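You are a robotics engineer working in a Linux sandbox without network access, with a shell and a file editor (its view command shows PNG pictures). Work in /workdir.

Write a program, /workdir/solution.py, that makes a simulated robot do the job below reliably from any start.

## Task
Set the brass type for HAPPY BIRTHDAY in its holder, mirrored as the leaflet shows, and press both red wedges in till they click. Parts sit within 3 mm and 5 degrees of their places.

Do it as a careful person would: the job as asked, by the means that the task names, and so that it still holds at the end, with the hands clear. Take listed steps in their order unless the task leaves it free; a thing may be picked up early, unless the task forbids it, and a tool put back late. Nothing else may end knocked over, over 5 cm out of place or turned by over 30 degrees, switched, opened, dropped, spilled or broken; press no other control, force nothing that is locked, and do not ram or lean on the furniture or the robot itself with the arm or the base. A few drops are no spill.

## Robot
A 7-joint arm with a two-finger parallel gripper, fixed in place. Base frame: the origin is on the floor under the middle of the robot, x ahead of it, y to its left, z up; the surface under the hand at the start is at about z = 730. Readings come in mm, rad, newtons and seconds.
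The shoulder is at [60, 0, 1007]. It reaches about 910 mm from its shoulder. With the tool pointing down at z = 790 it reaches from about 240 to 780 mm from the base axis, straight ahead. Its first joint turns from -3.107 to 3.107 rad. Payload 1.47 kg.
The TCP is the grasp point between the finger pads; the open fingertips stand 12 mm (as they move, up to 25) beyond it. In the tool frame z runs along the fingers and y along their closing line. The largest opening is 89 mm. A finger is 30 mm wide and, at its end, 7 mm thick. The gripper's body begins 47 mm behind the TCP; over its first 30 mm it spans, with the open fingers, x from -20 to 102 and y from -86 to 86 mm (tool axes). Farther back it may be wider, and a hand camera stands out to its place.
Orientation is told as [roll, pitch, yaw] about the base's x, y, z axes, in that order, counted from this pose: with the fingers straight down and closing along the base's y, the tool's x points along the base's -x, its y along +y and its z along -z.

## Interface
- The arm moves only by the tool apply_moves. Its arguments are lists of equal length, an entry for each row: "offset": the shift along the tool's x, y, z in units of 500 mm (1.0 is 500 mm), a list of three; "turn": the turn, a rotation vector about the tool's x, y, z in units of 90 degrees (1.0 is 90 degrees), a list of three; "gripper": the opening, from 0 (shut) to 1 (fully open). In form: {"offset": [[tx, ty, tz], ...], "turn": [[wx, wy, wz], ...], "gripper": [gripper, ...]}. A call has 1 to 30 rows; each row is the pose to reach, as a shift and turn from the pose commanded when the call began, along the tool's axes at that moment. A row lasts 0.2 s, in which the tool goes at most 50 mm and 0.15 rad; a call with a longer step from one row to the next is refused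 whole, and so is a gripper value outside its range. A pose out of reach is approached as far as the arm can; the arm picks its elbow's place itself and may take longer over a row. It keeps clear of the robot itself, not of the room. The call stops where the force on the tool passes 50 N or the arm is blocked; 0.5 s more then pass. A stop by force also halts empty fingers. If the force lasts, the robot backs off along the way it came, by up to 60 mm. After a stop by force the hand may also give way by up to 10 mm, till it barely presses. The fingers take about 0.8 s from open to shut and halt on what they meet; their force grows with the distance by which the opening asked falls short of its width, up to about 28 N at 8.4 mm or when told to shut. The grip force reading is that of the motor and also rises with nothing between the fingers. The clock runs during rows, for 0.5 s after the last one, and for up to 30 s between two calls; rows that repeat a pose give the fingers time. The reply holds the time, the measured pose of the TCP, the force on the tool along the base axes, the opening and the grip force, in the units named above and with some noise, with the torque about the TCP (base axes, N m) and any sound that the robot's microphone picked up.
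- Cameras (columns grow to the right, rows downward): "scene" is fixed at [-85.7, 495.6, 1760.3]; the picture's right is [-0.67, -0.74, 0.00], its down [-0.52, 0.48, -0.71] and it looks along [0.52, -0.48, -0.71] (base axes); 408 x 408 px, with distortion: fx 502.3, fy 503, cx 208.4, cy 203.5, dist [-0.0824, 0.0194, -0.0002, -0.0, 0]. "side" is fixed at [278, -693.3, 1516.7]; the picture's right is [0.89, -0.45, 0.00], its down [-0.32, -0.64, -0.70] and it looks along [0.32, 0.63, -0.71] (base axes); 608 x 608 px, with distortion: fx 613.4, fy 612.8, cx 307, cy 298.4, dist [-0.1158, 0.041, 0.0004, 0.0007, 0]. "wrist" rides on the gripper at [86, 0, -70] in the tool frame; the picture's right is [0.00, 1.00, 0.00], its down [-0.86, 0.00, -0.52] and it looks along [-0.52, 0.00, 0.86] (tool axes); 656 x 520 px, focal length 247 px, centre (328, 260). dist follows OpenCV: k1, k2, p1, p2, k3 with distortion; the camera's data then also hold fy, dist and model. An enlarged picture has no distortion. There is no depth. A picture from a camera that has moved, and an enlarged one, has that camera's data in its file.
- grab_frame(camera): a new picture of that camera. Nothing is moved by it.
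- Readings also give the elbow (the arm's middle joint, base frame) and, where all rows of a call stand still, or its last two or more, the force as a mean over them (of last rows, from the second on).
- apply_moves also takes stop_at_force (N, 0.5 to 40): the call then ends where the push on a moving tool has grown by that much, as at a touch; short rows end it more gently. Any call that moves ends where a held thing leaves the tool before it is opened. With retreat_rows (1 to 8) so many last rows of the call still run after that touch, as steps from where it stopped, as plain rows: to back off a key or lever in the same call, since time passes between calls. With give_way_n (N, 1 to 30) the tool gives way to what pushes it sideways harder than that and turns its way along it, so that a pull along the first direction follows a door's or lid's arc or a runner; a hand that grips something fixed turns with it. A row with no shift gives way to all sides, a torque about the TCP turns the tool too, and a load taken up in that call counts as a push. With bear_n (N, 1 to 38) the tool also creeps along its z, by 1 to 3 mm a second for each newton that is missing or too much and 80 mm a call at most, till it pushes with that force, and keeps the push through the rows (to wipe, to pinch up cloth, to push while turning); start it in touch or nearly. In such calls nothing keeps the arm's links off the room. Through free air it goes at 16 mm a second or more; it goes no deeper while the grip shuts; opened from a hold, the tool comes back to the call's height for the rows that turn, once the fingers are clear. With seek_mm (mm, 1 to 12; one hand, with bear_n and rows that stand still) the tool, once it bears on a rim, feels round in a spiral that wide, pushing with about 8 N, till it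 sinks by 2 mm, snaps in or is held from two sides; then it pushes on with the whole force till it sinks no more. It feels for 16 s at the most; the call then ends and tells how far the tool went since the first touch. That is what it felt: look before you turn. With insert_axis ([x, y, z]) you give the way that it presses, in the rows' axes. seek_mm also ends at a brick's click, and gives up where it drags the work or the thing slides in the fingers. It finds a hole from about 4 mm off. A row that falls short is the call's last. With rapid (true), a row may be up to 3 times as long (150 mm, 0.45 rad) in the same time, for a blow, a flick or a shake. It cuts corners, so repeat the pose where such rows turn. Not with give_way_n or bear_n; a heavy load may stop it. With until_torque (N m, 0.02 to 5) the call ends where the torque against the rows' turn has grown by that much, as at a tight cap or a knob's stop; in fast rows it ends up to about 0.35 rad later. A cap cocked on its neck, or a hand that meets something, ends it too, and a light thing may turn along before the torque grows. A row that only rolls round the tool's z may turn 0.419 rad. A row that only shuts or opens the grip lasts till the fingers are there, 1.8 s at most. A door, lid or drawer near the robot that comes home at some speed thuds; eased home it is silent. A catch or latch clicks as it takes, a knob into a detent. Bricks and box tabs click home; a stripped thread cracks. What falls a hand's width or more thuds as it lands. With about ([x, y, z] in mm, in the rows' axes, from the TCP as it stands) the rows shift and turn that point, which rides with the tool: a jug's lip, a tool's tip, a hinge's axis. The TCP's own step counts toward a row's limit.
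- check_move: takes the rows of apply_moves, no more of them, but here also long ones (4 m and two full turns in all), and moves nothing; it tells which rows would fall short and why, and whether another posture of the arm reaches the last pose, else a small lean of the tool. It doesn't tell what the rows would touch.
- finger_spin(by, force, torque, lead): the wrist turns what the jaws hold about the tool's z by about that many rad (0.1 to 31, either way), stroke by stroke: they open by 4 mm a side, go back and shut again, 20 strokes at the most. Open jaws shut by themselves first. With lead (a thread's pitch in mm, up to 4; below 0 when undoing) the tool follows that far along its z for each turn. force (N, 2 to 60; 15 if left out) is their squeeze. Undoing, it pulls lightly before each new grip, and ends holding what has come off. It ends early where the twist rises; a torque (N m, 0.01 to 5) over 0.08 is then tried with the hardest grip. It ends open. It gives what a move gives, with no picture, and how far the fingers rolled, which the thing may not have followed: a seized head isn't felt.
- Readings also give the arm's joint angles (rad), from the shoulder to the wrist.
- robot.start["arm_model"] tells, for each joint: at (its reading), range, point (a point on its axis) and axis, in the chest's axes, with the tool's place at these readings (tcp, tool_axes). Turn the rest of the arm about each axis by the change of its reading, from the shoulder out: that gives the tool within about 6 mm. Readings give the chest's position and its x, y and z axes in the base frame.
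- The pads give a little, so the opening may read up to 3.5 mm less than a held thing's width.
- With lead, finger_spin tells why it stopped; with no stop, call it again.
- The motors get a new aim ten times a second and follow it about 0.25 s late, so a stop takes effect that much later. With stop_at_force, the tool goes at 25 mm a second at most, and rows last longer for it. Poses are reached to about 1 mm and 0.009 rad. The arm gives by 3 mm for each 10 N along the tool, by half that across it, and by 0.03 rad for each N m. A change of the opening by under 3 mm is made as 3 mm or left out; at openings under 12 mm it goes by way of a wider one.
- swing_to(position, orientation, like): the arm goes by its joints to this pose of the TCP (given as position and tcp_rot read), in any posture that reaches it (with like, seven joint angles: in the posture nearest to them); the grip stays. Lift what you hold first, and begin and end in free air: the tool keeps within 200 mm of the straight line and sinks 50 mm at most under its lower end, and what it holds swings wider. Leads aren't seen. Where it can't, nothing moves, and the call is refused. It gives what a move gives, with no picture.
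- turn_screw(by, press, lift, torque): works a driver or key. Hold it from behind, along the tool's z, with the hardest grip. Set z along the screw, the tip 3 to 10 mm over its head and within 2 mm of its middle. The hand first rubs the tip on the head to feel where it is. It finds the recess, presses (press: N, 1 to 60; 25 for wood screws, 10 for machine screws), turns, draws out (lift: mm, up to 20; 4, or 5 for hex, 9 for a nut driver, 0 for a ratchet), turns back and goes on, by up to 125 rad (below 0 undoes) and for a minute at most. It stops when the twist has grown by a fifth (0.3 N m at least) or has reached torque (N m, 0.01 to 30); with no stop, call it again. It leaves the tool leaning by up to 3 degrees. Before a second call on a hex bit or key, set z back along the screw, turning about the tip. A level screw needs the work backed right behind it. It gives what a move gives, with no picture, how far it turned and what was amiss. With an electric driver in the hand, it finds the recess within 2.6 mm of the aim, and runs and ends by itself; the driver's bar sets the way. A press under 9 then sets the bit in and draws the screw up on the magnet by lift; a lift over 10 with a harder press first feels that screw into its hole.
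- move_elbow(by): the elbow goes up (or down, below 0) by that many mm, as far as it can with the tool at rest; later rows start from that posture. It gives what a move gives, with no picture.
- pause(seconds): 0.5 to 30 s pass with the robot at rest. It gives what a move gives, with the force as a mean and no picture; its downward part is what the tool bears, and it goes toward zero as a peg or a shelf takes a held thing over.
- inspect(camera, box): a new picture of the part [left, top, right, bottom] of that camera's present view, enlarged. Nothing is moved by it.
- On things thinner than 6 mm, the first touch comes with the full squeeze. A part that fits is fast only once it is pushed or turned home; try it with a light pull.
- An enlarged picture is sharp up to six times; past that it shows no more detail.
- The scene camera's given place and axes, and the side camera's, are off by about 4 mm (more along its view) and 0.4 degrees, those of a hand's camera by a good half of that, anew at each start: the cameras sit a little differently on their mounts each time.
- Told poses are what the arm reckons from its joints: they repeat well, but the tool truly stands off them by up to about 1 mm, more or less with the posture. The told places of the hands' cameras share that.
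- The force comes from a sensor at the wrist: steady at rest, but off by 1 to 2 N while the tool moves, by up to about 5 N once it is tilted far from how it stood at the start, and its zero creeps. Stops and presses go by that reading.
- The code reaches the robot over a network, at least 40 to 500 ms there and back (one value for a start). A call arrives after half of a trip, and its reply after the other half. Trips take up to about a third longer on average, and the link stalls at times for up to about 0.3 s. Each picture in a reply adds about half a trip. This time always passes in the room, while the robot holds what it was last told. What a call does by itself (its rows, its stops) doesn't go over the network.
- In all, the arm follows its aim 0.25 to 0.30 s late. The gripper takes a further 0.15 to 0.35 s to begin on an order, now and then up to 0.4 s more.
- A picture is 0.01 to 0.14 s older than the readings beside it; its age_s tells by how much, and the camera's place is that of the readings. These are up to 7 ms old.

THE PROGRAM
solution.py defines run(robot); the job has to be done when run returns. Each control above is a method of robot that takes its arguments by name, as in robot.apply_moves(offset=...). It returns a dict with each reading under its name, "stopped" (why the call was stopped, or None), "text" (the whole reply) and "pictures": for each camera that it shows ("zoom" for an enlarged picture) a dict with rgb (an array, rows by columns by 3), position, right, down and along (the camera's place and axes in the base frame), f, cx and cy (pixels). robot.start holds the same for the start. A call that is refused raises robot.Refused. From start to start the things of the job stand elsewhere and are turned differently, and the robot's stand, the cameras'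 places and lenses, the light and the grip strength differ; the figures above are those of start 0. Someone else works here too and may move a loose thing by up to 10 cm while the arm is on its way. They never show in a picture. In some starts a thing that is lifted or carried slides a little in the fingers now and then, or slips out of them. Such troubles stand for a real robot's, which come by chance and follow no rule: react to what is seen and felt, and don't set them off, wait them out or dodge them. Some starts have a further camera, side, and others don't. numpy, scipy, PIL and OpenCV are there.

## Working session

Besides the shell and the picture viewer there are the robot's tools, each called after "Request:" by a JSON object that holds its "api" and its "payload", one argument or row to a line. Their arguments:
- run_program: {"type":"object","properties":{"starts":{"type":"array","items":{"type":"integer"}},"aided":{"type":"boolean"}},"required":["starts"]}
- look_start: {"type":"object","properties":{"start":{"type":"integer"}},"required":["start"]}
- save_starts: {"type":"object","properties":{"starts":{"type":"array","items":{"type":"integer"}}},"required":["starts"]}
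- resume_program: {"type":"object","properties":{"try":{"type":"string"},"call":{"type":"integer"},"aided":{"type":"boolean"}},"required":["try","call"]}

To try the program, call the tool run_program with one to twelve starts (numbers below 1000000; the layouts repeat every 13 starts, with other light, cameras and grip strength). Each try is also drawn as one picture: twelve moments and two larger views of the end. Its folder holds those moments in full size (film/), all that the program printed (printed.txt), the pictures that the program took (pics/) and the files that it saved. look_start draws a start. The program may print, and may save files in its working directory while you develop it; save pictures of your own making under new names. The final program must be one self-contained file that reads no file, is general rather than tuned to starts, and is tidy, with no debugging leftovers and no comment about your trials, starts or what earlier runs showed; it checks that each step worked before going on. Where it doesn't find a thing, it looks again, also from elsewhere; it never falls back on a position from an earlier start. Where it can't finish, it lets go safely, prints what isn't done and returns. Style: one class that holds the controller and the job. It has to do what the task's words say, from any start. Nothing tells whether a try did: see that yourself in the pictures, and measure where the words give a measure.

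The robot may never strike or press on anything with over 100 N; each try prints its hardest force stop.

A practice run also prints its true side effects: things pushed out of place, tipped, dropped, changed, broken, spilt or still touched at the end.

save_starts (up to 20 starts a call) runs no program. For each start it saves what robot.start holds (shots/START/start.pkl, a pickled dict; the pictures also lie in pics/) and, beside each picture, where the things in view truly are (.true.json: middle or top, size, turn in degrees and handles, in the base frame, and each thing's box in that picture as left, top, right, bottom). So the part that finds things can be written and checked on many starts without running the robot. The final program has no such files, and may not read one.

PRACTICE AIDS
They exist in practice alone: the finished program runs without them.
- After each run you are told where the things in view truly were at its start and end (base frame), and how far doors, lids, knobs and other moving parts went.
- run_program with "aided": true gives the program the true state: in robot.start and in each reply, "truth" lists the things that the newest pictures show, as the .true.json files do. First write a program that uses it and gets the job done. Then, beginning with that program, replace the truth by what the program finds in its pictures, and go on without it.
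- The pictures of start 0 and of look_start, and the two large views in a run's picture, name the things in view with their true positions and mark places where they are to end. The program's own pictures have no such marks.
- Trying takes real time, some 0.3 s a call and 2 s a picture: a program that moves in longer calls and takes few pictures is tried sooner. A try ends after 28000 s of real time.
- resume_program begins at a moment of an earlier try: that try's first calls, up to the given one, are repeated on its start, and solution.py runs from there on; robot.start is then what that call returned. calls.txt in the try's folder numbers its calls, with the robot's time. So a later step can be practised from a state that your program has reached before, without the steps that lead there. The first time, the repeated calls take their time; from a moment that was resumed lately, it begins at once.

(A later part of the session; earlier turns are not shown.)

Request:
{"api": "run_program", "payload": {
  "starts": [260003,390004,520005,650006,780007,910008,130010,130012,260011,390000,520002,650001]
}}

```text
start 260003: the program ran to its end; ended at 875 s after 472 calls; force stops 0; side effects: none; picture: runs/032_start260003/film.png
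truly, at the start (base frame, mm): star type middle [470.0, -44.0, 743.0], turned -106.0 degrees; letter h type middle [466.0, 76.0, 743.0], turned 94.0 degrees; letter a type middle [604.0, -215.0, 741.0], turned -33.0 degrees; letter p type middle [629.0, -72.0, 751.0], turned 105.0 degrees; letter p type middle [580.0, 402.0, 751.0], turned 156.0 degrees; letter y type middle [505.0, 334.0, 751.0], turned 165.0 degrees; star type middle [567.0, -110.0, 751.0], turned 180.0 degrees; letter b type middle [660.0, 278.0, 751.0], turned -173.0 degrees; letter i type middle [737.0, -9.0, 751.0], turned -149.0 degrees; letter r type middle [684.0, -105.0, 751.0], turned 36.0 degrees; letter t type middle [707.0, 346.0, 751.0], turned -50.0 degrees; letter h type middle [510.0, 170.0, 751.0], turned -97.0 degrees; letter d type middle [563.0, 451.0, 751.0], turned -96.0 degrees; letter a type middle [675.0, -19.0, 751.0], turned -125.0 degrees; letter y type middle [580.0, -49.0, 751.0], turned -51.0 degrees; locking wedge middle [742.0, 277.0, 746.0], turned -32.0 degrees
truly, at the end (base frame, mm): star type middle [608.0, 201.0, 759.0], turned 90.0 degrees; letter h type middle [564.0, 141.0, 759.0], turned -90.0 degrees; letter a type middle [564.0, 183.0, 759.0], turned -90.0 degrees; letter p type middle [608.0, 157.0, 759.0], turned -90.0 degrees; letter p type middle [607.0, 139.0, 759.0], turned -90.0 degrees; letter y type middle [564.0, 204.0, 759.0], turned -90.0 degrees; star type middle [608.0, 73.0, 759.0], turned 90.0 degrees; letter b type middle [563.0, 70.0, 759.0], turned -90.0 degrees; letter i type middle [564.0, 85.0, 759.0], turned 90.0 degrees; letter r type middle [563.0, 101.0, 759.0], turned -90.0 degrees; letter t type middle [564.0, 121.0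, 759.0], turned -90.0 degrees; letter h type middle [608.0, 98.0, 759.0], turned -90.0 degrees; letter d type middle [563.0, 162.0, 759.0], turned -90.0 degrees; letter a type middle [608.0, 119.0, 759.0], turned -90.0 degrees; letter y type middle [608.0, 177.0, 759.0], turned -90.0 degrees; locking wedge middle [608.0, 223.0, 757.0], turned 90.0 degrees
Both rows are set and locked.
#################

start 390004: the program ran to its end; ended at 1047 s after 658 calls; force stops 0; side effects: none; picture: runs/032_start390004/film.png
truly, at the start (base frame, mm): star type middle [482.0, -119.0, 747.0], turned -49.0 degrees; letter h type middle [498.0, 174.0, 751.0], turned -164.0 degrees; letter a type middle [481.0, 1.0, 746.0], turned -53.0 degrees; letter p type middle [655.0, -148.0, 751.0], turned 80.0 degrees; letter p type middle [621.0, 257.0, 751.0], turned -86.0 degrees; letter y type middle [758.0, 287.0, 746.0], turned 114.0 degrees; star type middle [542.0, -249.0, 751.0], turned -89.0 degrees; letter b type middle [606.0, 130.0, 751.0], turned -124.0 degrees; letter i type middle [605.0, -173.0, 751.0], turned 162.0 degrees; letter r type middle [472.0, -242.0, 740.0], turned -148.0 degrees; letter t type middle [652.0, 134.0, 751.0], turned 74.0 degrees; letter h type middle [737.0, 232.0, 751.0], turned 74.0 degrees; letter d type middle [561.0, 307.0, 751.0], turned 113.0 degrees; letter a type middle [611.0, -133.0, 751.0], turned 180.0 degrees; letter y type middle [678.0, -222.0, 751.0], turned -146.0 degrees; locking wedge middle [700.0, 149.0, 746.0], turned 112.0 degrees
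truly, at the end (base frame, mm): star type middle [608.0, 50.0, 759.0], turned -90.0 degrees; letter h type middle [608.0, -53.0, 759.0], turned -90.0 degrees; letter a type middle [564.0, 33.0, 759.0], turned -90.0 degrees; letter p type middle [608.0, -11.0, 759.0], turned -90.0 degrees; letter p type middle [607.0, 7.0, 759.0], turned -90.0 degrees; letter y type middle [563.0, 54.0, 759.0], turned -90.0 degrees; star type middle [608.0, -77.0, 759.0], turned 90.0 degrees; letter b type middle [564.0, -80.0, 759.0], turned -90.0 degrees; letter i type middle [564.0, -65.0, 759.0], turned -90.0 degrees; letter r type middle [564.0, -49.0, 759.0], turned -90.0 degrees; letter t type middle [564.0, -29.0, 759.0], turned -90.0 degrees; letter h type middle [564.0, -9.0, 759.0], turned -90.0 degrees; letter d type middle [563.0, 12.0, 759.0], turned -90.0 degrees; letter a type middle [608.0, -31.0, 759.0], turned -90.0 degrees; letter y type middle [608.0, 27.0, 759.0], turned -90.0 degrees; locking wedge middle [564.0, 73.0, 757.0], turned -90.0 degrees
Starting afresh: the fingers did not get hold of a part as planned.
Starting afresh: the fingers did not get hold of a part as planned.
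Starting afresh: the fingers did not get hold of a part as planned.
Starting afresh: the arm stopped on its way (stopped in row 20: the held thing left the tool; the commanded pose is now the measured one).
Starting afresh: the arm stopped on its way (stopped in row 23: the held thing left the tool; the commanded pose is now the measured one).
Both rows are set and locked.
#################

start 520005: the program ran to its end; ended at 897 s after 581 calls; force stops 0; side effects: none; picture: runs/032_start520005/film.png
truly, at the start (base frame, mm): star type middle [501.0, -215.0, 751.0], turned -13.0 degrees; letter h type middle [512.0, 301.0, 751.0], turned -80.0 degrees; letter a type middle [571.0, -229.0, 751.0], turned -68.0 degrees; letter p type middle [637.0, -65.0, 751.0], turned 172.0 degrees; letter p type middle [566.0, 410.0, 751.0], turned -87.0 degrees; letter y type middle [469.0, 404.0, 743.0], turned 112.0 degrees; star type middle [516.0, -168.0, 751.0], turned -79.0 degrees; letter b type middle [743.0, 315.0, 751.0], turned 148.0 degrees; letter i type middle [708.0, -70.0, 751.0], turned 95.0 degrees; letter r type middle [768.0, -178.0, 743.0], turned -97.0 degrees; letter t type middle [665.0, 220.0, 751.0], turned -140.0 degrees; letter h type middle [724.0, 417.0, 751.0], turned 74.0 degrees; letter d type middle [646.0, 447.0, 740.0], turned -171.0 degrees; letter a type middle [585.0, -40.0, 751.0], turned 106.0 degrees; letter y type middle [568.0, -88.0, 751.0], turned 157.0 degrees; locking wedge middle [709.0, 252.0, 746.0], turned 86.0 degrees
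truly, at the end (base frame, mm): star type middle [608.0, 23.0, 759.0], turned 90.0 degrees; letter h type middle [608.0, 47.0, 759.0], turned -90.0 degrees; letter a type middle [563.0, 133.0, 759.0], turned -90.0 degrees; letter p type middle [608.0, 89.0, 759.0], turned -90.0 degrees; letter p type middle [608.0, 107.0, 759.0], turned -90.0 degrees; letter y type middle [563.0, 154.0, 759.0], turned -90.0 degrees; star type middle [608.0, 151.0, 759.0], turned -90.0 degrees; letter b type middle [563.0, 20.0, 759.0], turned -90.0 degrees; letter i type middle [564.0, 35.0, 759.0], turned -90.0 degrees; letter r type middle [563.0, 51.0, 759.0], turned -90.0 degrees; letter t type middle [563.0, 71.0, 759.0], turned -90.0 degrees; letter h type middle [563.0, 91.0, 759.0], turned -90.0 degrees; letter d type middle [564.0, 112.0, 759.0], turned -90.0 degrees; letter a type middle [608.0, 69.0, 759.0], turned -90.0 degrees; letter y type middle [608.0, 127.0, 759.0], turned -90.0 degrees; locking wedge middle [564.0, 173.0, 757.0], turned 90.0 degrees
Starting afresh: the fingers did not get hold of a part as planned.
Starting afresh: the arm stopped on its way (stopped in row 4: the held thing left the tool; the commanded pose is now the measured one).
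Both rows are set and locked.
#################

start 650006: the program did not end by itself; ended at 38 s after 52 calls; force stops 0; side effects: none; picture: runs/032_start650006/film.png
truly, at the start (base frame, mm): star type middle [626.0, -159.0, 751.0], turned 81.0 degrees; letter h type middle [463.0, 103.0, 740.0], turned 17.0 degrees; letter a type middle [554.0, -224.0, 751.0], turned 10.0 degrees; letter p type middle [586.0, -37.0, 751.0], turned 5.0 degrees; letter p type middle [710.0, 354.0, 751.0], turned -71.0 degrees; letter y type middle [668.0, 392.0, 751.0], turned 13.0 degrees; star type middle [567.0, -139.0, 751.0], turned -48.0 degrees; letter b type middle [700.0, 315.0, 751.0], turned -92.0 degrees; letter i type middle [655.0, -73.0, 751.0], turned -140.0 degrees; letter r type middle [488.0, -244.0, 742.0], turned -103.0 degrees; letter t type middle [578.0, 237.0, 751.0], turned 178.0 degrees; letter h type middle [578.0, 401.0, 751.0], turned 27.0 degrees; letter d type middle [504.0, 201.0, 751.0], turned 7.0 degrees; letter a type middle [762.0, 245.0, 741.0], turned -178.0 degrees; letter y type middle [764.0, -70.0, 740.0], turned 122.0 degrees; locking wedge middle [626.0, 273.0, 746.0], turned -13.0 degrees
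truly, at the end (base frame, mm): star type middle [626.0, -159.0, 751.0], turned 81.0 degrees; letter h type middle [463.0, 103.0, 740.0], turned 17.0 degrees; letter a type middle [554.0, -224.0, 751.0], turned 10.0 degrees; letter p type middle [586.0, -37.0, 751.0], turned 5.0 degrees; letter p type middle [710.0, 354.0, 751.0], turned -71.0 degrees; letter y type middle [668.0, 392.0, 751.0], turned 13.0 degrees; star type middle [567.0, -139.0, 751.0], turned -48.0 degrees; letter b type middle [700.0, 315.0, 751.0], turned -92.0 degrees; letter i type middle [655.0, -73.0, 751.0], turned -140.0 degrees; letter r type middle [488.0, -244.0, 742.0], turned -103.0 degrees; letter t type middle [578.0, 237.0, 751.0], turned 178.0 degrees; letter h type middle [578.0, 401.0, 751.0], turned 27.0 degrees; letter d type middle [504.0, 201.0, 751.0], turned 7.0 degrees; letter a type middle [762.0, 245.0, 741.0], turned -178.0 degrees; letter y type middle [764.0, -70.0, 740.0], turned 122.0 degrees; locking wedge middle [626.0, 273.0, 746.0], turned -13.0 degrees

start 780007: the program did not end by itself; ended at 48 s after 53 calls; force stops 0; side effects: none; picture: runs/032_start780007/film.png
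truly, at the start (base frame, mm): star type middle [602.0, -273.0, 751.0], turned -165.0 degrees; letter h type middle [474.0, 97.0, 740.0], turned -102.0 degrees; letter a type middle [480.0, -225.0, 746.0], turned -80.0 degrees; letter p type middle [731.0, -174.0, 751.0], turned 178.0 degrees; letter p type middle [484.0, 199.0, 747.0], turned -62.0 degrees; letter y type middle [609.0, 388.0, 746.0], turned 178.0 degrees; star type middle [507.0, -316.0, 743.0], turned 178.0 degrees; letter b type middle [705.0, 253.0, 751.0], turned -148.0 degrees; letter i type middle [581.0, -109.0, 751.0], turned -179.0 degrees; letter r type middle [529.0, -166.0, 751.0], turned -100.0 degrees; letter t type middle [664.0, 263.0, 751.0], turned 23.0 degrees; letter h type middle [534.0, 225.0, 751.0], turned 21.0 degrees; letter d type middle [650.0, 360.0, 751.0], turned -111.0 degrees; letter a type middle [671.0, -170.0, 751.0], turned 100.0 degrees; letter y type middle [718.0, -99.0, 751.0], turned -141.0 degrees; locking wedge middle [657.0, -83.0, 746.0], turned 4.0 degrees
truly, at the end (base frame, mm): star type middle [602.0, -273.0, 751.0], turned -165.0 degrees; letter h type middle [474.0, 97.0, 740.0], turned -102.0 degrees; letter a type middle [480.0, -225.0, 746.0], turned -80.0 degrees; letter p type middle [731.0, -174.0, 751.0], turned 178.0 degrees; letter p type middle [484.0, 199.0, 747.0], turned -62.0 degrees; letter y type middle [609.0, 388.0, 746.0], turned 178.0 degrees; star type middle [507.0, -316.0, 743.0], turned 178.0 degrees; letter b type middle [705.0, 253.0, 751.0], turned -148.0 degrees; letter i type middle [581.0, -109.0, 751.0], turned -179.0 degrees; letter r type middle [529.0, -166.0, 751.0], turned -100.0 degrees; letter t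 type middle [664.0, 263.0, 751.0], turned 23.0 degrees; letter h type middle [534.0, 225.0, 751.0], turned 21.0 degrees; letter d type middle [650.0, 360.0, 751.0], turned -111.0 degrees; letter a type middle [671.0, -170.0, 751.0], turned 100.0 degrees; letter y type middle [718.0, -99.0, 751.0], turned -141.0 degrees; locking wedge middle [657.0, -83.0, 746.0], turned 4.0 degrees

start 910008: the program ran to its end; ended at 659 s after 424 calls; force stops 0; side effects: none; picture: runs/032_start910008/film.png
truly, at the start (base frame, mm): star type middle [532.0, 148.0, 746.0], turned -86.0 degrees; letter h type middle [560.0, 285.0, 751.0], turned -20.0 degrees; letter a type middle [670.0, -166.0, 751.0], turned -67.0 degrees; letter p type middle [665.0, -36.0, 751.0], turned 79.0 degrees; letter p type middle [556.0, 194.0, 751.0], turned 144.0 degrees; letter y type middle [582.0, 392.0, 751.0], turned -19.0 degrees; star type middle [530.0, 85.0, 746.0], turned -59.0 degrees; letter b type middle [746.0, 326.0, 751.0], turned 3.0 degrees; letter i type middle [783.0, -60.0, 751.0], turned 119.0 degrees; letter r type middle [532.0, -144.0, 746.0], turned -135.0 degrees; letter t type middle [638.0, 306.0, 751.0], turned 13.0 degrees; letter h type middle [592.0, 474.0, 751.0], turned 35.0 degrees; letter d type middle [677.0, 482.0, 748.0], turned 147.0 degrees; letter a type middle [702.0, 22.0, 751.0], turned 9.0 degrees; letter y type middle [617.0, -23.0, 751.0], turned 178.0 degrees; locking wedge middle [652.0, 8.0, 746.0], turned 16.0 degrees
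truly, at the end (base frame, mm): star type middle [658.0, 74.0, 759.0], turned 90.0 degrees; letter h type middle [658.0, 98.0, 759.0], turned -90.0 degrees; letter a type middle [658.0, 119.0, 759.0], turned -90.0 degrees; letter p type middle [658.0, 157.0, 759.0], turned -90.0 degrees; letter p type middle [658.0, 139.0, 759.0], turned -90.0 degrees; letter y type middle [614.0, 204.0, 759.0], turned -90.0 degrees; star type middle [658.0, 201.0, 759.0], turned 90.0 degrees; letter b type middle [613.0, 70.0, 759.0], turned -90.0 degrees; letter i type middle [613.0, 86.0, 759.0], turned -90.0 degrees; letter r type middle [614.0, 102.0, 759.0], turned -90.0 degrees; letter t type middle [614.0, 121.0, 759.0], turned -90.0 degrees; letter h type middle [614.0, 141.0, 759.0], turned -90.0 degrees; letter d type middle [614.0, 162.0, 759.0], turned -90.0 degrees; letter a type middle [614.0, 183.0, 759.0], turned -90.0 degrees; letter y type middle [658.0, 177.0, 759.0], turned -90.0 degrees; locking wedge middle [658.0, 223.0, 757.0], turned -90.0 degrees
Both rows are set and locked.
#################

start 130010: the program did not end by itself; ended at 44 s after 54 calls; force stops 0; side effects: none; picture: runs/032_start130010/film.png
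truly, at the start (base frame, mm): star type middle [499.0, -149.0, 751.0], turned 104.0 degrees; letter h type middle [534.0, 367.0, 751.0], turned -125.0 degrees; letter a type middle [589.0, -224.0, 751.0], turned 132.0 degrees; letter p type middle [635.0, -30.0, 751.0], turned -110.0 degrees; letter p type middle [508.0, 175.0, 751.0], turned -63.0 degrees; letter y type middle [732.0, 450.0, 743.0], turned 168.0 degrees; star type middle [695.0, -145.0, 751.0], turned 88.0 degrees; letter b type middle [700.0, 315.0, 751.0], turned -92.0 degrees; letter i type middle [693.0, -29.0, 751.0], turned 89.0 degrees; letter r type middle [519.0, -66.0, 751.0], turned -6.0 degrees; letter t type middle [690.0, 269.0, 751.0], turned 107.0 degrees; letter h type middle [639.0, 456.0, 740.0], turned 70.0 degrees; letter d type middle [670.0, 453.0, 740.0], turned -85.0 degrees; letter a type middle [716.0, -82.0, 751.0], turned 117.0 degrees; letter y type middle [620.0, -125.0, 751.0], turned 5.0 degrees; locking wedge middle [613.0, 273.0, 746.0], turned 31.0 degrees
truly, at the end (base frame, mm): star type middle [499.0, -149.0, 751.0], turned 104.0 degrees; letter h type middle [534.0, 367.0, 751.0], turned -125.0 degrees; letter a type middle [589.0, -224.0, 751.0], turned 132.0 degrees; letter p type middle [635.0, -30.0, 751.0], turned -110.0 degrees; letter p type middle [508.0, 175.0, 751.0], turned -63.0 degrees; letter y type middle [732.0, 450.0, 743.0], turned 168.0 degrees; star type middle [695.0, -145.0, 751.0], turned 88.0 degrees; letter b type middle [700.0, 315.0, 751.0], turned -92.0 degrees; letter i type middle [693.0, -29.0, 751.0], turned 89.0 degrees; letter r type middle [519.0, -66.0, 751.0], turned -6.0 degrees; letter t type middle [690.0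, 269.0, 751.0], turned 107.0 degrees; letter h type middle [639.0, 456.0, 740.0], turned 70.0 degrees; letter d type middle [670.0, 453.0, 740.0], turned -85.0 degrees; letter a type middle [716.0, -82.0, 751.0], turned 117.0 degrees; letter y type middle [620.0, -125.0, 751.0], turned 5.0 degrees; locking wedge middle [613.0, 273.0, 746.0], turned 31.0 degrees

start 130012: the program ran to its end; ended at 1053 s after 675 calls; force stops 0; side effects: none; picture: runs/032_start130012/film.png
truly, at the start (base frame, mm): star type middle [766.0, -255.0, 743.0], turned -97.0 degrees; letter h type middle [498.0, 253.0, 751.0], turned 126.0 degrees; letter a type middle [566.0, -270.0, 751.0], turned -116.0 degrees; letter p type middle [624.0, -77.0, 751.0], turned 95.0 degrees; letter p type middle [584.0, 386.0, 747.0], turned 28.0 degrees; letter y type middle [511.0, 151.0, 751.0], turned -147.0 degrees; star type middle [512.0, -91.0, 751.0], turned -23.0 degrees; letter b type middle [655.0, 223.0, 751.0], turned 94.0 degrees; letter i type middle [757.0, -133.0, 736.0], turned 180.0 degrees; letter r type middle [476.0, -227.0, 740.0], turned 47.0 degrees; letter t type middle [736.0, 170.0, 751.0], turned -147.0 degrees; letter h type middle [531.0, 361.0, 751.0], turned -1.0 degrees; letter d type middle [715.0, 331.0, 751.0], turned -117.0 degrees; letter a type middle [610.0, 205.0, 751.0], turned 40.0 degrees; letter y type middle [620.0, -175.0, 751.0], turned 5.0 degrees; locking wedge middle [755.0, -78.0, 737.0], turned 2.0 degrees
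truly, at the end (base frame, mm): star type middle [838.0, -199.0, 743.0], turned -101.0 degrees; letter h type middle [498.0, 253.0, 751.0], turned 126.0 degrees; letter a type middle [566.0, -270.0, 751.0], turned -116.0 degrees; letter p type middle [607.0, 39.0, 759.0], turned -90.0 degrees; letter p type middle [608.0, 57.0, 759.0], turned -90.0 degrees; letter y type middle [607.0, 77.0, 759.0], turned -90.0 degrees; star type middle [607.0, -27.0, 759.0], turned -90.0 degrees; letter b type middle [655.0, 223.0, 751.0], turned 94.0 degrees; letter i type middle [399.0, 283.0, 736.0], turned -60.0 degrees; letter r type middle [476.0, -227.0, 740.0], turned 47.0 degrees; letter t type middle [736.0, 170.0, 751.0], turned -147.0 degrees; letter h type middle [607.0, -2.0, 759.0], turned -90.0 degrees; letter d type middle [715.0, 331.0, 751.0], turned -117.0 degrees; letter a type middle [608.0, 19.0, 759.0], turned -90.0 degrees; letter y type middle [620.0, -175.0, 751.0], turned 5.0 degrees; locking wedge middle [755.0, -78.0, 737.0], turned 2.0 degrees
Starting afresh: the fingers did not get hold of a part as planned.
Starting afresh: no * is to be had.
Starting afresh: no * is to be had.
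Starting afresh: no * is to be had.
Starting afresh: no * is to be had.
Starting afresh: no * is to be had.
Starting afresh: no * is to be had.
Starting afresh: no * is to be had.
Not done: set the *, set the B, set the I, set the R, set the T, set the H, set the D, set the A, set the Y, set the wedge, set the wedge, press a wedge home, press a wedge home
######...........

start 260011: the program ran to its end; ended at 913 s after 512 calls; force stops 0; side effects: none; picture: runs/032_start260011/film.png
truly, at the start (base frame, mm): star type middle [483.0, -36.0, 747.0], turned 42.0 degrees; letter h type middle [480.0, 32.0, 745.0], turned 87.0 degrees; letter a type middle [473.0, -196.0, 741.0], turned 157.0 degrees; letter p type middle [707.0, -191.0, 751.0], turned 96.0 degrees; letter p type middle [511.0, 172.0, 751.0], turned 104.0 degrees; letter y type middle [693.0, 323.0, 751.0], turned 5.0 degrees; star type middle [686.0, -350.0, 746.0], turned 60.0 degrees; letter b type middle [738.0, 192.0, 751.0], turned -179.0 degrees; letter i type middle [624.0, -152.0, 751.0], turned 99.0 degrees; letter r type middle [607.0, -321.0, 751.0], turned 22.0 degrees; letter t type middle [759.0, 108.0, 739.0], turned 0.0 degrees; letter h type middle [502.0, 319.0, 751.0], turned -138.0 degrees; letter d type middle [772.0, 289.0, 743.0], turned 92.0 degrees; letter a type middle [666.0, -161.0, 751.0], turned 96.0 degrees; letter y type middle [620.0, -225.0, 751.0], turned 5.0 degrees; locking wedge middle [688.0, 185.0, 746.0], turned -67.0 degrees
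truly, at the end (base frame, mm): star type middle [608.0, -77.0, 759.0], turned -90.0 degrees; letter h type middle [564.0, -9.0, 759.0], turned -90.0 degrees; letter a type middle [564.0, 33.0, 759.0], turned -90.0 degrees; letter p type middle [608.0, -12.0, 759.0], turned -90.0 degrees; letter p type middle [608.0, 7.0, 759.0], turned -90.0 degrees; letter y type middle [564.0, 54.0, 759.0], turned -90.0 degrees; star type middle [608.0, 50.0, 759.0], turned -90.0 degrees; letter b type middle [564.0, -81.0, 759.0], turned -90.0 degrees; letter i type middle [564.0, -65.0, 759.0], turned -90.0 degrees; letter r type middle [564.0, -49.0, 759.0], turned -90.0 degrees; letter t type middle [564.0, -29.0, 759.0], turned -90.0 degrees; letter h type middle [608.0, -53.0, 759.0], turned -90.0 degrees; letter d type middle [564.0, 11.0, 759.0], turned -90.0 degrees; letter a type middle [608.0, -32.0, 759.0], turned -90.0 degrees; letter y type middle [608.0, 26.0, 759.0], turned -90.0 degrees; locking wedge middle [564.0, 73.0, 757.0], turned -90.0 degrees
Both rows are set and locked.
#################

start 390000: the program ran to its end; ended at 724 s after 473 calls; force stops 0; side effects: none; picture: runs/032_start390000/film.png
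truly, at the start (base frame, mm): star type middle [511.0, -305.0, 751.0], turned 174.0 degrees; letter h type middle [672.0, 153.0, 751.0], turned 13.0 degrees; letter a type middle [522.0, -403.0, 751.0], turned 10.0 degrees; letter p type middle [764.0, -278.0, 739.0], turned 179.0 degrees; letter p type middle [574.0, 122.0, 751.0], turned -154.0 degrees; letter y type middle [528.0, 181.0, 751.0], turned -58.0 degrees; star type middle [609.0, -431.0, 751.0], turned 118.0 degrees; letter b type middle [735.0, 70.0, 751.0], turned -28.0 degrees; letter i type middle [733.0, -321.0, 751.0], turned 138.0 degrees; letter r type middle [580.0, -343.0, 751.0], turned -27.0 degrees; letter t type middle [599.0, 63.0, 751.0], turned 137.0 degrees; letter h type middle [507.0, 94.0, 751.0], turned -127.0 degrees; letter d type middle [759.0, 168.0, 746.0], turned 131.0 degrees; letter a type middle [690.0, -284.0, 751.0], turned 80.0 degrees; letter y type middle [643.0, -251.0, 751.0], turned -55.0 degrees; locking wedge middle [610.0, 12.0, 746.0], turned -93.0 degrees
truly, at the end (base frame, mm): star type middle [608.0, -50.0, 759.0], turned 90.0 degrees; letter h type middle [608.0, -153.0, 759.0], turned -90.0 degrees; letter a type middle [608.0, -131.0, 759.0], turned -90.0 degrees; letter p type middle [608.0, -93.0, 759.0], turned -90.0 degrees; letter p type middle [608.0, -111.0, 759.0], turned -90.0 degrees; letter y type middle [608.0, -73.0, 759.0], turned -90.0 degrees; star type middle [608.0, -177.0, 759.0], turned -90.0 degrees; letter b type middle [564.0, -181.0, 759.0], turned -90.0 degrees; letter i type middle [563.0, -165.0, 759.0], turned 90.0 degrees; letter r type middle [564.0, -149.0, 759.0], turned -90.0 degrees; letter t type middle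 [564.0, -129.0, 759.0], turned -90.0 degrees; letter h type middle [563.0, -109.0, 759.0], turned -90.0 degrees; letter d type middle [564.0, -88.0, 759.0], turned -90.0 degrees; letter a type middle [564.0, -67.0, 759.0], turned -90.0 degrees; letter y type middle [564.0, -46.0, 759.0], turned -90.0 degrees; locking wedge middle [564.0, -27.0, 757.0], turned 90.0 degrees
Starting afresh: something lies where nothing was.
Both rows are set and locked.
#################

start 520002: the program did not end by itself; ended at 41 s after 55 calls; force stops 0; side effects: none; picture: runs/032_start520002/film.png
truly, at the start (base frame, mm): star type middle [705.0, -157.0, 751.0], turned -65.0 degrees; letter h type middle [637.0, 442.0, 751.0], turned -60.0 degrees; letter a type middle [520.0, 40.0, 741.0], turned 22.0 degrees; letter p type middle [644.0, 313.0, 751.0], turned -48.0 degrees; letter p type middle [745.0, 497.0, 739.0], turned -89.0 degrees; letter y type middle [550.0, 417.0, 751.0], turned -58.0 degrees; star type middle [559.0, -155.0, 751.0], turned 81.0 degrees; letter b type middle [723.0, 358.0, 751.0], turned 165.0 degrees; letter i type middle [706.0, -22.0, 751.0], turned -102.0 degrees; letter r type middle [549.0, 287.0, 751.0], turned -126.0 degrees; letter t type middle [784.0, 312.0, 751.0], turned 89.0 degrees; letter h type middle [788.0, 466.0, 751.0], turned -36.0 degrees; letter d type middle [562.0, 167.0, 751.0], turned 100.0 degrees; letter a type middle [772.0, -17.0, 751.0], turned 15.0 degrees; letter y type middle [647.0, -69.0, 751.0], turned 62.0 degrees; locking wedge middle [630.0, -13.0, 746.0], turned -87.0 degrees
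truly, at the end (base frame, mm): star type middle [705.0, -157.0, 751.0], turned -65.0 degrees; letter h type middle [637.0, 442.0, 751.0], turned -60.0 degrees; letter a type middle [520.0, 40.0, 741.0], turned 22.0 degrees; letter p type middle [644.0, 313.0, 751.0], turned -48.0 degrees; letter p type middle [745.0, 497.0, 739.0], turned -89.0 degrees; letter y type middle [550.0, 417.0, 751.0], turned -58.0 degrees; star type middle [559.0, -155.0, 751.0], turned 81.0 degrees; letter b type middle [723.0, 358.0, 751.0], turned 165.0 degrees; letter i type middle [706.0, -22.0, 751.0], turned -102.0 degrees; letter r type middle [549.0, 287.0, 751.0], turned -126.0 degrees; letter t type middle [784.0, 312.0, 751.0], turned 89.0 degrees; letter h type middle [788.0, 466.0, 751.0], turned -36.0 degrees; letter d type middle [562.0, 167.0, 751.0], turned 100.0 degrees; letter a type middle [772.0, -17.0, 751.0], turned 15.0 degrees; letter y type middle [647.0, -69.0, 751.0], turned 62.0 degrees; locking wedge middle [630.0, -13.0, 746.0], turned -87.0 degrees

start 650001: the program ran to its end; ended at 795 s after 566 calls; force stops 0; side effects: none; picture: runs/032_start650001/film.png
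truly, at the start (base frame, mm): star type middle [511.0, 50.0, 751.0], turned -55.0 degrees; letter h type middle [502.0, 471.0, 751.0], turned -78.0 degrees; letter a type middle [637.0, -204.0, 741.0], turned -125.0 degrees; letter p type middle [653.0, -33.0, 751.0], turned -137.0 degrees; letter p type middle [473.0, 378.0, 743.0], turned 86.0 degrees; letter y type middle [512.0, 335.0, 751.0], turned -9.0 degrees; star type middle [602.0, -160.0, 751.0], turned 27.0 degrees; letter b type middle [629.0, 315.0, 751.0], turned 43.0 degrees; letter i type middle [612.0, -8.0, 751.0], turned 158.0 degrees; letter r type middle [503.0, 198.0, 751.0], turned -45.0 degrees; letter t type middle [565.0, 341.0, 751.0], turned -3.0 degrees; letter h type middle [560.0, 406.0, 751.0], turned -115.0 degrees; letter d type middle [562.0, 450.0, 751.0], turned 94.0 degrees; letter a type middle [737.0, -4.0, 751.0], turned 42.0 degrees; letter y type middle [738.0, -68.0, 751.0], turned -179.0 degrees; locking wedge middle [737.0, 292.0, 746.0], turned 4.0 degrees
truly, at the end (base frame, mm): star type middle [608.0, 201.0, 759.0], turned 90.0 degrees; letter h type middle [608.0, 98.0, 759.0], turned -90.0 degrees; letter a type middle [564.0, 183.0, 759.0], turned -90.0 degrees; letter p type middle [608.0, 139.0, 759.0], turned -90.0 degrees; letter p type middle [608.0, 157.0, 759.0], turned -90.0 degrees; letter y type middle [608.0, 177.0, 759.0], turned -90.0 degrees; star type middle [608.0, 74.0, 759.0], turned 90.0 degrees; letter b type middle [564.0, 70.0, 759.0], turned -90.0 degrees; letter i type middle [564.0, 86.0, 759.0], turned -90.0 degrees; letter r type middle [564.0, 102.0, 759.0], turned -90.0 degrees; letter t type middle [563.0, 121.0, 759.0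], turned -90.0 degrees; letter h type middle [563.0, 141.0, 759.0], turned -90.0 degrees; letter d type middle [564.0, 162.0, 759.0], turned -90.0 degrees; letter a type middle [608.0, 119.0, 759.0], turned -90.0 degrees; letter y type middle [564.0, 204.0, 759.0], turned -90.0 degrees; locking wedge middle [564.0, 223.0, 757.0], turned -90.0 degrees
Starting afresh: a part is not where it was.
Starting afresh: the arm stopped on its way (stopped in row 5: the held thing left the tool; the commanded pose is now the measured one).
Starting afresh: the arm stopped on its way (stopped in row 5: the held thing left the tool; the commanded pose is now the measured one).
Both rows are set and locked.
#################
```

```bash
cd /workdir; for s in 650006 780007 130010 520002; do d=runs/032_start$s; echo "== $s"; ls -la --time-style=full-iso $d | awk '{print $5,$7,$9}' | tr '\n' ';' | cut -c1-500; echo; cat $d/printed.txt | tail -5; cat $d/out.txt | tail -3; tail -2 $d/calls.txt | cut -c1-200; done; free -m; nproc; df -h /workdir /tmp | cat; cat /sys/fs/cgroup/memory.max /sys/fs/cgroup/memory.peak /sys/fs/cgroup/memory.events 2>/dev/null; dmesg 2>/dev/null | tail
```

```text
== 650006
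  ;4096 22:18:42.397463253 .;4096 22:16:48.745457820 ..;992 00:00:00.000000000 calls.txt;4096 22:18:41.905463230 film;991877 00:00:00.000000000 film.png;2450 22:16:43.505840019 moves.txt;182 22:16:14.369456176 out.txt;4096 22:16:46.883106681 pics;0 22:16:07.964504738 printed.txt;88327 22:16:07.629921290 solution.py;

[3 4s]   holder [584.74  94.68 757.  ] [-0.  -0.  -0.2] m0.47
[6 7s] cal [ 85.4    0.67 -69.81] [-0.05  0.24  0.03]
[8 10s]   holder [585.32  95.83 757.  ] [-0.   -0.   -0.59] m0.49
51 37.1 s inspect
52 37.4 s inspect
== 780007
  ;4096 22:18:50.297463631 .;4096 22:16:48.745457820 ..;1009 00:00:00.000000000 calls.txt;4096 22:18:49.857463610 film;1076792 00:00:00.000000000 film.png;2305 22:16:46.757457725 moves.txt;185 22:16:14.153456166 out.txt;4096 22:16:50.424175338 pics;0 22:16:07.313110257 printed.txt;88327 22:16:06.952275470 solution.py;

[3 5s]   holder [586.51  48.22 757.  ] [ 0.   -0.   -0.57] m0.34
[6 8s] cal [ 84.07   1.28 -68.55] [ 0.07  0.13 -0.1 ]
[8 11s]   holder [585.66  46.27 757.  ] [ 0.   -0.   -0.22] m0.36
52 46.8 s inspect
53 47.3 s inspect
== 130010
  ;4096 22:19:02.193464199 .;4096 22:16:48.745457820 ..;1028 00:00:00.000000000 calls.txt;4096 22:19:01.741464178 film;965140 00:00:00.000000000 film.png;2441 22:18:48.256476951 moves.txt;182 22:16:30.745456959 out.txt;4096 22:18:50.849463657 pics;0 22:16:24.066443912 printed.txt;88327 22:16:23.695013338 solution.py;

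[3 5s]   holder [588.27  96.07 757.  ] [0.   0.   0.24] m0.41
[6 7s] cal [ 84.72  -0.22 -71.92] [-0.25 -0.    0.16]
[8 10s]   holder [586.2   95.37 757.  ] [-0.   -0.   -0.72] m0.37
53 43.3 s inspect
54 43.5 s inspect
== 520002
  ;4096 22:18:55.941463901 .;4096 22:16:48.745457820 ..;1042 00:00:00.000000000 calls.txt;4096 22:18:55.565463883 film;1006991 00:00:00.000000000 film.png;2141 22:16:48.201457794 moves.txt;179 22:16:13.657456142 out.txt;4096 22:16:51.584477567 pics;0 22:16:07.189535333 printed.txt;88327 22:16:06.814966765 solution.py;

[3 4s]   holder [634.34 140.85 757.  ] [ 0.   -0.   -0.01] m0.67
[6 7s] cal [ 86.53   0.38 -73.77] [0.46 0.01 0.02]
[8 10s]   holder [634.92 144.6  757.  ] [ 0.  -0.  -0.4] m0.34
54 40.7 s inspect
55 41.0 s inspect
               total        used        free      shared  buff/cache   available
Mem:            3984         350        3350          13         514        3634
Swap:              0           0           0
2
Filesystem      Size  Used Avail Use% Mounted on
/dev/vda        252G  9.2G   73G  12% /
/dev/vda        252G  9.2G   73G  12% /
```

View /workdir/runs/032_start130012/film.png

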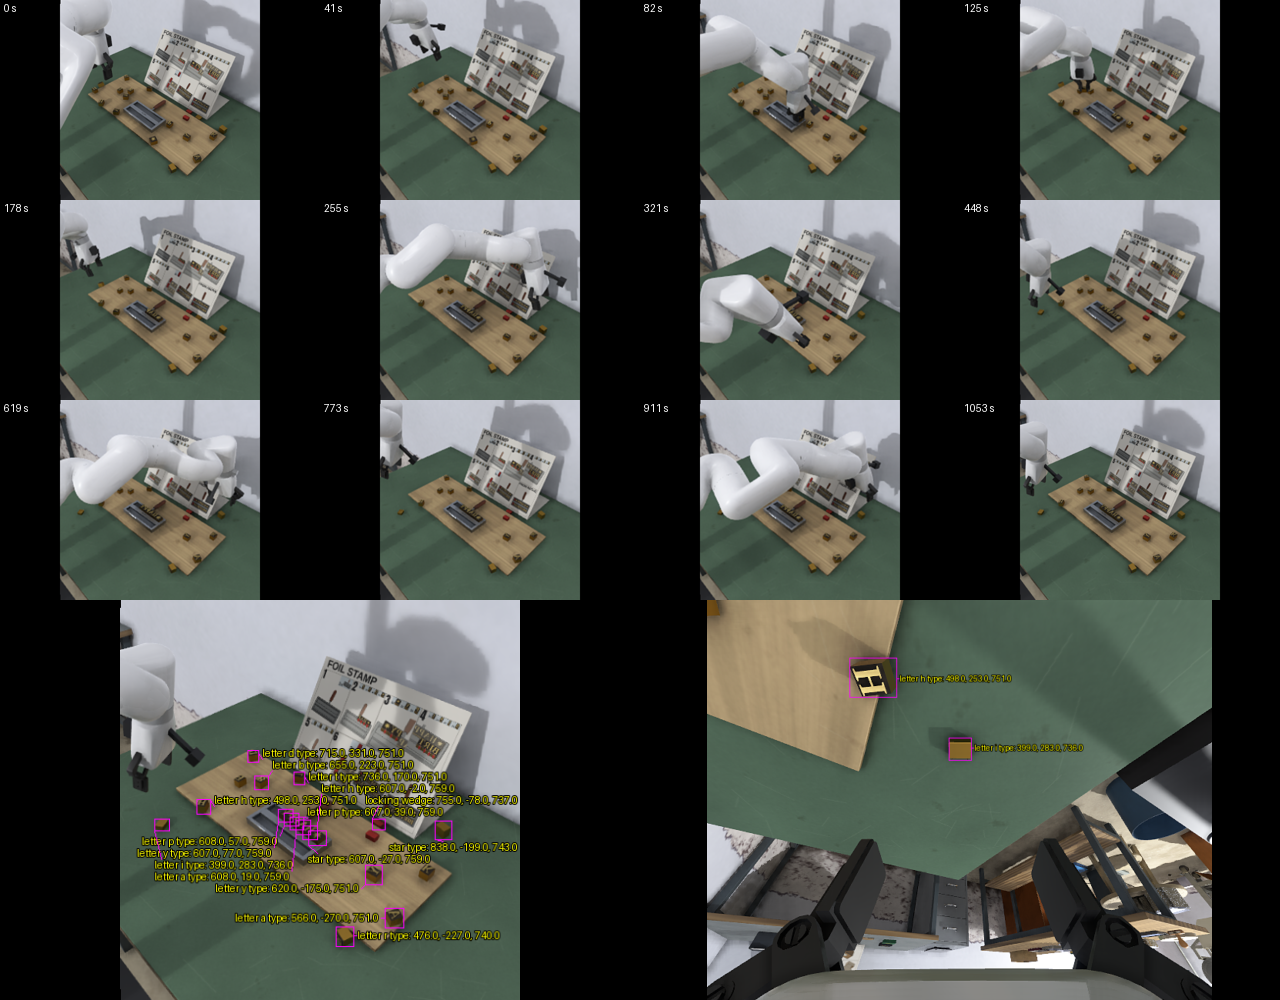

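```bash
cd /workdir
cat dev/chain.py; grep -n "\.rgb\|\.clear\|\.brass\|\.red\b\|\.grey\|\.warm\|\.light\|\.unknown\|\.evidence\|on_bench\|weigh(\|getattr(view" src/*.py | cut -c1-170; python -c "import cv2,numpy;print(cv2.__version__,numpy.__version__)"
```

```text
"""Random poses -> plan until SLOT."""
exec(open('/workdir/dev/rp.py').read())
import copy
def fix(s):
    old = s.slots; s.rows = [s.lay_out(t, y) for t, y in zip(ROWS, (ROW_OFFSET, -ROW_OFFSET))]
    s.slots = [x for r in s.rows for x in r[:-1]] + [r[-1] for r in s.rows]; s.shunned = []
    for a, b in zip(s.slots, old): a.filled = b.filled
    return s
def chain(s, part, slot):
    out = []
    for k in range(6):
        o = s.plan(part, slot)
        if o is None: return out + ['NONE']
        T = part.pose @ o.grip
        out.append(('SLOT' if o.rest.slot else f'up{o.goal[2, 2]:.0f}') + f'({np.degrees(np.arccos(min(1, -T[2, 2]))):.0f},{o.merit:.0f})')
        if o.rest.slot: return out
        part.pose, part.staged = o.goal, True
    return out + ['LOOP']
if __name__ == '__main__':
    rng = np.random.default_rng(int(sys.argv[1])); mode = sys.argv[2]; N = int(sys.argv[3]); lens = []
    base = [fix(next(iter(states(r).values()))) for r in ('025_start0', '025_start10', '025_start12', '025_start2')]
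    for i in range(N):
        s = copy.deepcopy(base[i % 4]); k = rng.integers(13 if mode == "channel" else 17); slot = s.slots[k]
        for j, x in enumerate(s.slots): x.filled = j < k
        s.parts = [p for p in s.parts if rng.random() > k / 17]
        while True:
            part = new_part(slot.part.label, pose()); R = spin(2, rng.uniform(0, 360)) @ QUARTER_TURNS[rng.integers(24)]
            if mode == 'board': p = moved(s.board, np.r_[rng.uniform(-1, 1, 2) * (350, 165), 0])
            elif mode == 'rim': p = moved(s.holder, np.r_[rng.uniform(-1, 1, 2) * (90, 40), 0])
            elif mode == 'channel':
                p = moved(s.holder, (rng.uniform(-75, 75), ROW_OFFSET * rng.choice((-1, 1)), 0)); R = s.holder[:3, :3] @ QUARTER_TURNS[rng.integers(24)]
            ob = s.obstacles(); part.pose = pose(R, np.r_[p[:2], 800])
            while gaps((part.pose @ part.hull)[None], ob)[0] > 0.3: part.pose[2, 3] -= 0.25
            low = moved(part.pose @ part.hull, CORNERS)[:, 2].min()
            if mode == 'board' and abs(low - s.level(part.pose[:3, 3])) < 1.5 and gaps((part.pose @ part.hull)[None], ob[10:])[0] > 6 or mode == 'rim' and low > 755 or mode == 'channel' and low < 750: break
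        s.parts.append(part); d = f'{i} {slot.part.label:5} {part.pose[:3, 3].round()} up{part.pose[2, :3].round()} face{part.pose[:2, 2].round(1)}'
        t = time.time(); c = chain(s, part, slot); lens.append(len(c))
        if c[-1][0] != 'S' or len(c) > 3 or len(sys.argv) > 4: print(d, c, f'{time.time() - t:.0f}s', flush=True)
    print(np.bincount(lens))
src/c_eye.py:17:        view.clear = np.pad(np.ones(np.subtract(view.rgb.shape[:2], 2), np.float32), 1)
src/c_eye.py:18:        view.clear[max(0, int(view.centre[1] + 0.68 * view.f)):] = 0
src/c_eye.py:19:        blank(view.clear, view, self.measured() @ fingers(self.reading["width"], self.reading["width"]), 0.5)
src/c_eye.py:25:        pixels, size = project(whole, points), np.array(whole.rgb.shape[1::-1])
src/c_eye.py:32:        paint = np.maximum(plain.brass, plain.red) * self.on_bench(plain)
src/c_eye.py:33:        rgb = cv2.resize(plain.rgb[:430], None, fx=zoom, fy=zoom)
src/c_eye.py:40:                sharp = cv2.warpAffine(tile.rgb, warp, rgb.shape[1::-1])
src/c_eye.py:41:                inside = cv2.warpAffine(np.full(tile.rgb.shape[:2], 255, np.uint8), warp, rgb.shape[1::-1]) == 255
src/c_eye.py:59:                view.clear = np.pad(np.ones(np.subtract(view.light.shape, 2), np.float32), 1)
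src/c_eye.py:60:            fit = self.align(self.measured(), views, lambda T, view: [(view.light, edges, True)],
src/d_fit.py:5:        redder, bluer = cv2.split(chroma(view.rgb) - self.wood)
src/d_fit.py:6:        view.light = cv2.GaussianBlur(view.rgb.astype(np.float32).mean(2), (0, 0), 0.7)
src/d_fit.py:7:        view.brass = ramp(-bluer, 0.14, 0.4)
src/d_fit.py:8:        view.red = ramp(redder + 0.7 * bluer, 0.22, 0.5)
src/d_fit.py:9:        view.grey = ramp(bluer - redder, 0.05, 0.4)
src/d_fit.py:10:        view.warm = ramp(redder, -0.3, -0.05)
src/d_fit.py:69:        length = np.linalg.norm(along, axis=1) * (sample(view.clear, spots).min(1) > 0.99)
src/d_fit.py:85:            found = [(view.light, letter, True)] if unit(eye - part.half * UP)[2] > 0.25 else []
src/d_fit.py:89:                found += [(getattr(view, part.paint), pieces(border, 7), True),
src/d_fit.py:90:                          (view.light, pieces(segments[creases], 7), False)]
src/d_fit.py:104:            evidence = cv2.GaussianBlur(cv2.warpAffine(view.evidence, warp, (200, 200)), (0, 0), 1)
src/d_fit.py:154:        return sample(view.light if image is None else image, project(view, plane))
src/d_fit.py:178:                        or self.face_picture(view, side, height - RELIEF, 5, view.brass).mean() > 0.9:
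src/d_fit.py:202:                    view = Record(pose=view.pose, f=view.f, centre=view.centre + drift, light=view.light)
src/d_fit.py:259:        return sample(view.clear, project(view, point + CORNERS * 5)[None]).mean() > 0.7
src/e_scene.py:6:        return sample(image * view.clear, project(view, BENCH_GRID + UP * height))
src/e_scene.py:29:        colours = chroma(view.rgb)
src/e_scene.py:30:        green = (colours.max(2) < -0.07) & (view.clear > 0)
src/e_scene.py:42:        steel = (self.from_above(view, view.grey, rim_height) > 0.6) & (outside < 0)
src/e_scene.py:59:        mat = self.from_above(view, 1 - view.warm, table) > 0.6
src/e_scene.py:63:        hidden = self.from_above(view, view.clear, table) < 0.5
src/e_scene.py:84:        return self.align(self.holder, views, lambda T, view: [(view.grey, outline, True)], reaches, freedom,
src/e_scene.py:95:            return [(view.warm, pieces(silhouette(slab, moved(inv(T), view.pose[:3, 3]))[0], 20), True)]
src/e_scene.py:102:            self.leaflet = self.align(shifted(self.leaflet, lift), views, lambda T, view: [(view.warm, outline, True)],
src/e_scene.py:143:    def on_bench(self, view):
src/e_scene.py:145:        rows, columns = np.mgrid[:view.rgb.shape[0]:4, :view.rgb.shape[1]:4]
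src/e_scene.py:150:        return blank(cv2.resize(inside, view.rgb.shape[1::-1]) * view.clear, view, self.fixtures(), 1)
src/e_scene.py:152:    def weigh(self, views, paint, but=None):
src/e_scene.py:160:            plain = (2 * getattr(view, paint) - 1) * self.on_bench(view)
src/e_scene.py:161:            view.unknown = blank(plain.copy(), view, self.hulls(but))
src/e_scene.py:162:            view.evidence = np.where(blank(np.ones_like(plain), view, faces, 0), view.unknown, plain)
src/e_scene.py:171:                    blank(view.unknown, view, [part.pose @ part.hull])
src/e_scene.py:172:                    blank(view.evidence, view, [part.pose @ part.hull])
src/e_scene.py:182:        seen = [sample(self.on_bench(view), spots) for view, spots in zip(views, pixels)]
src/e_scene.py:184:            self.weigh(views, paint)
src/e_scene.py:189:                votes = sum(cv2.GaussianBlur(np.maximum(sample(view.unknown, spots), 0), (0, 0), 2) * weight
src/e_scene.py:269:        self.weigh(views, part.paint, part)
src/e_scene.py:285:        unknown = blank(np.maximum(view.brass, view.red) * self.on_bench(view), view, self.hulls(), 5)
src/e_scene.py:297:            return np.mean([self.face_picture(view, goal, slot.part.half[2] + 1, 3, view.red) for view in views]) > 0.6
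src/g_job.py:76:        blank(view.clear, view, self.hulls())
4.12.0 2.3.5
```

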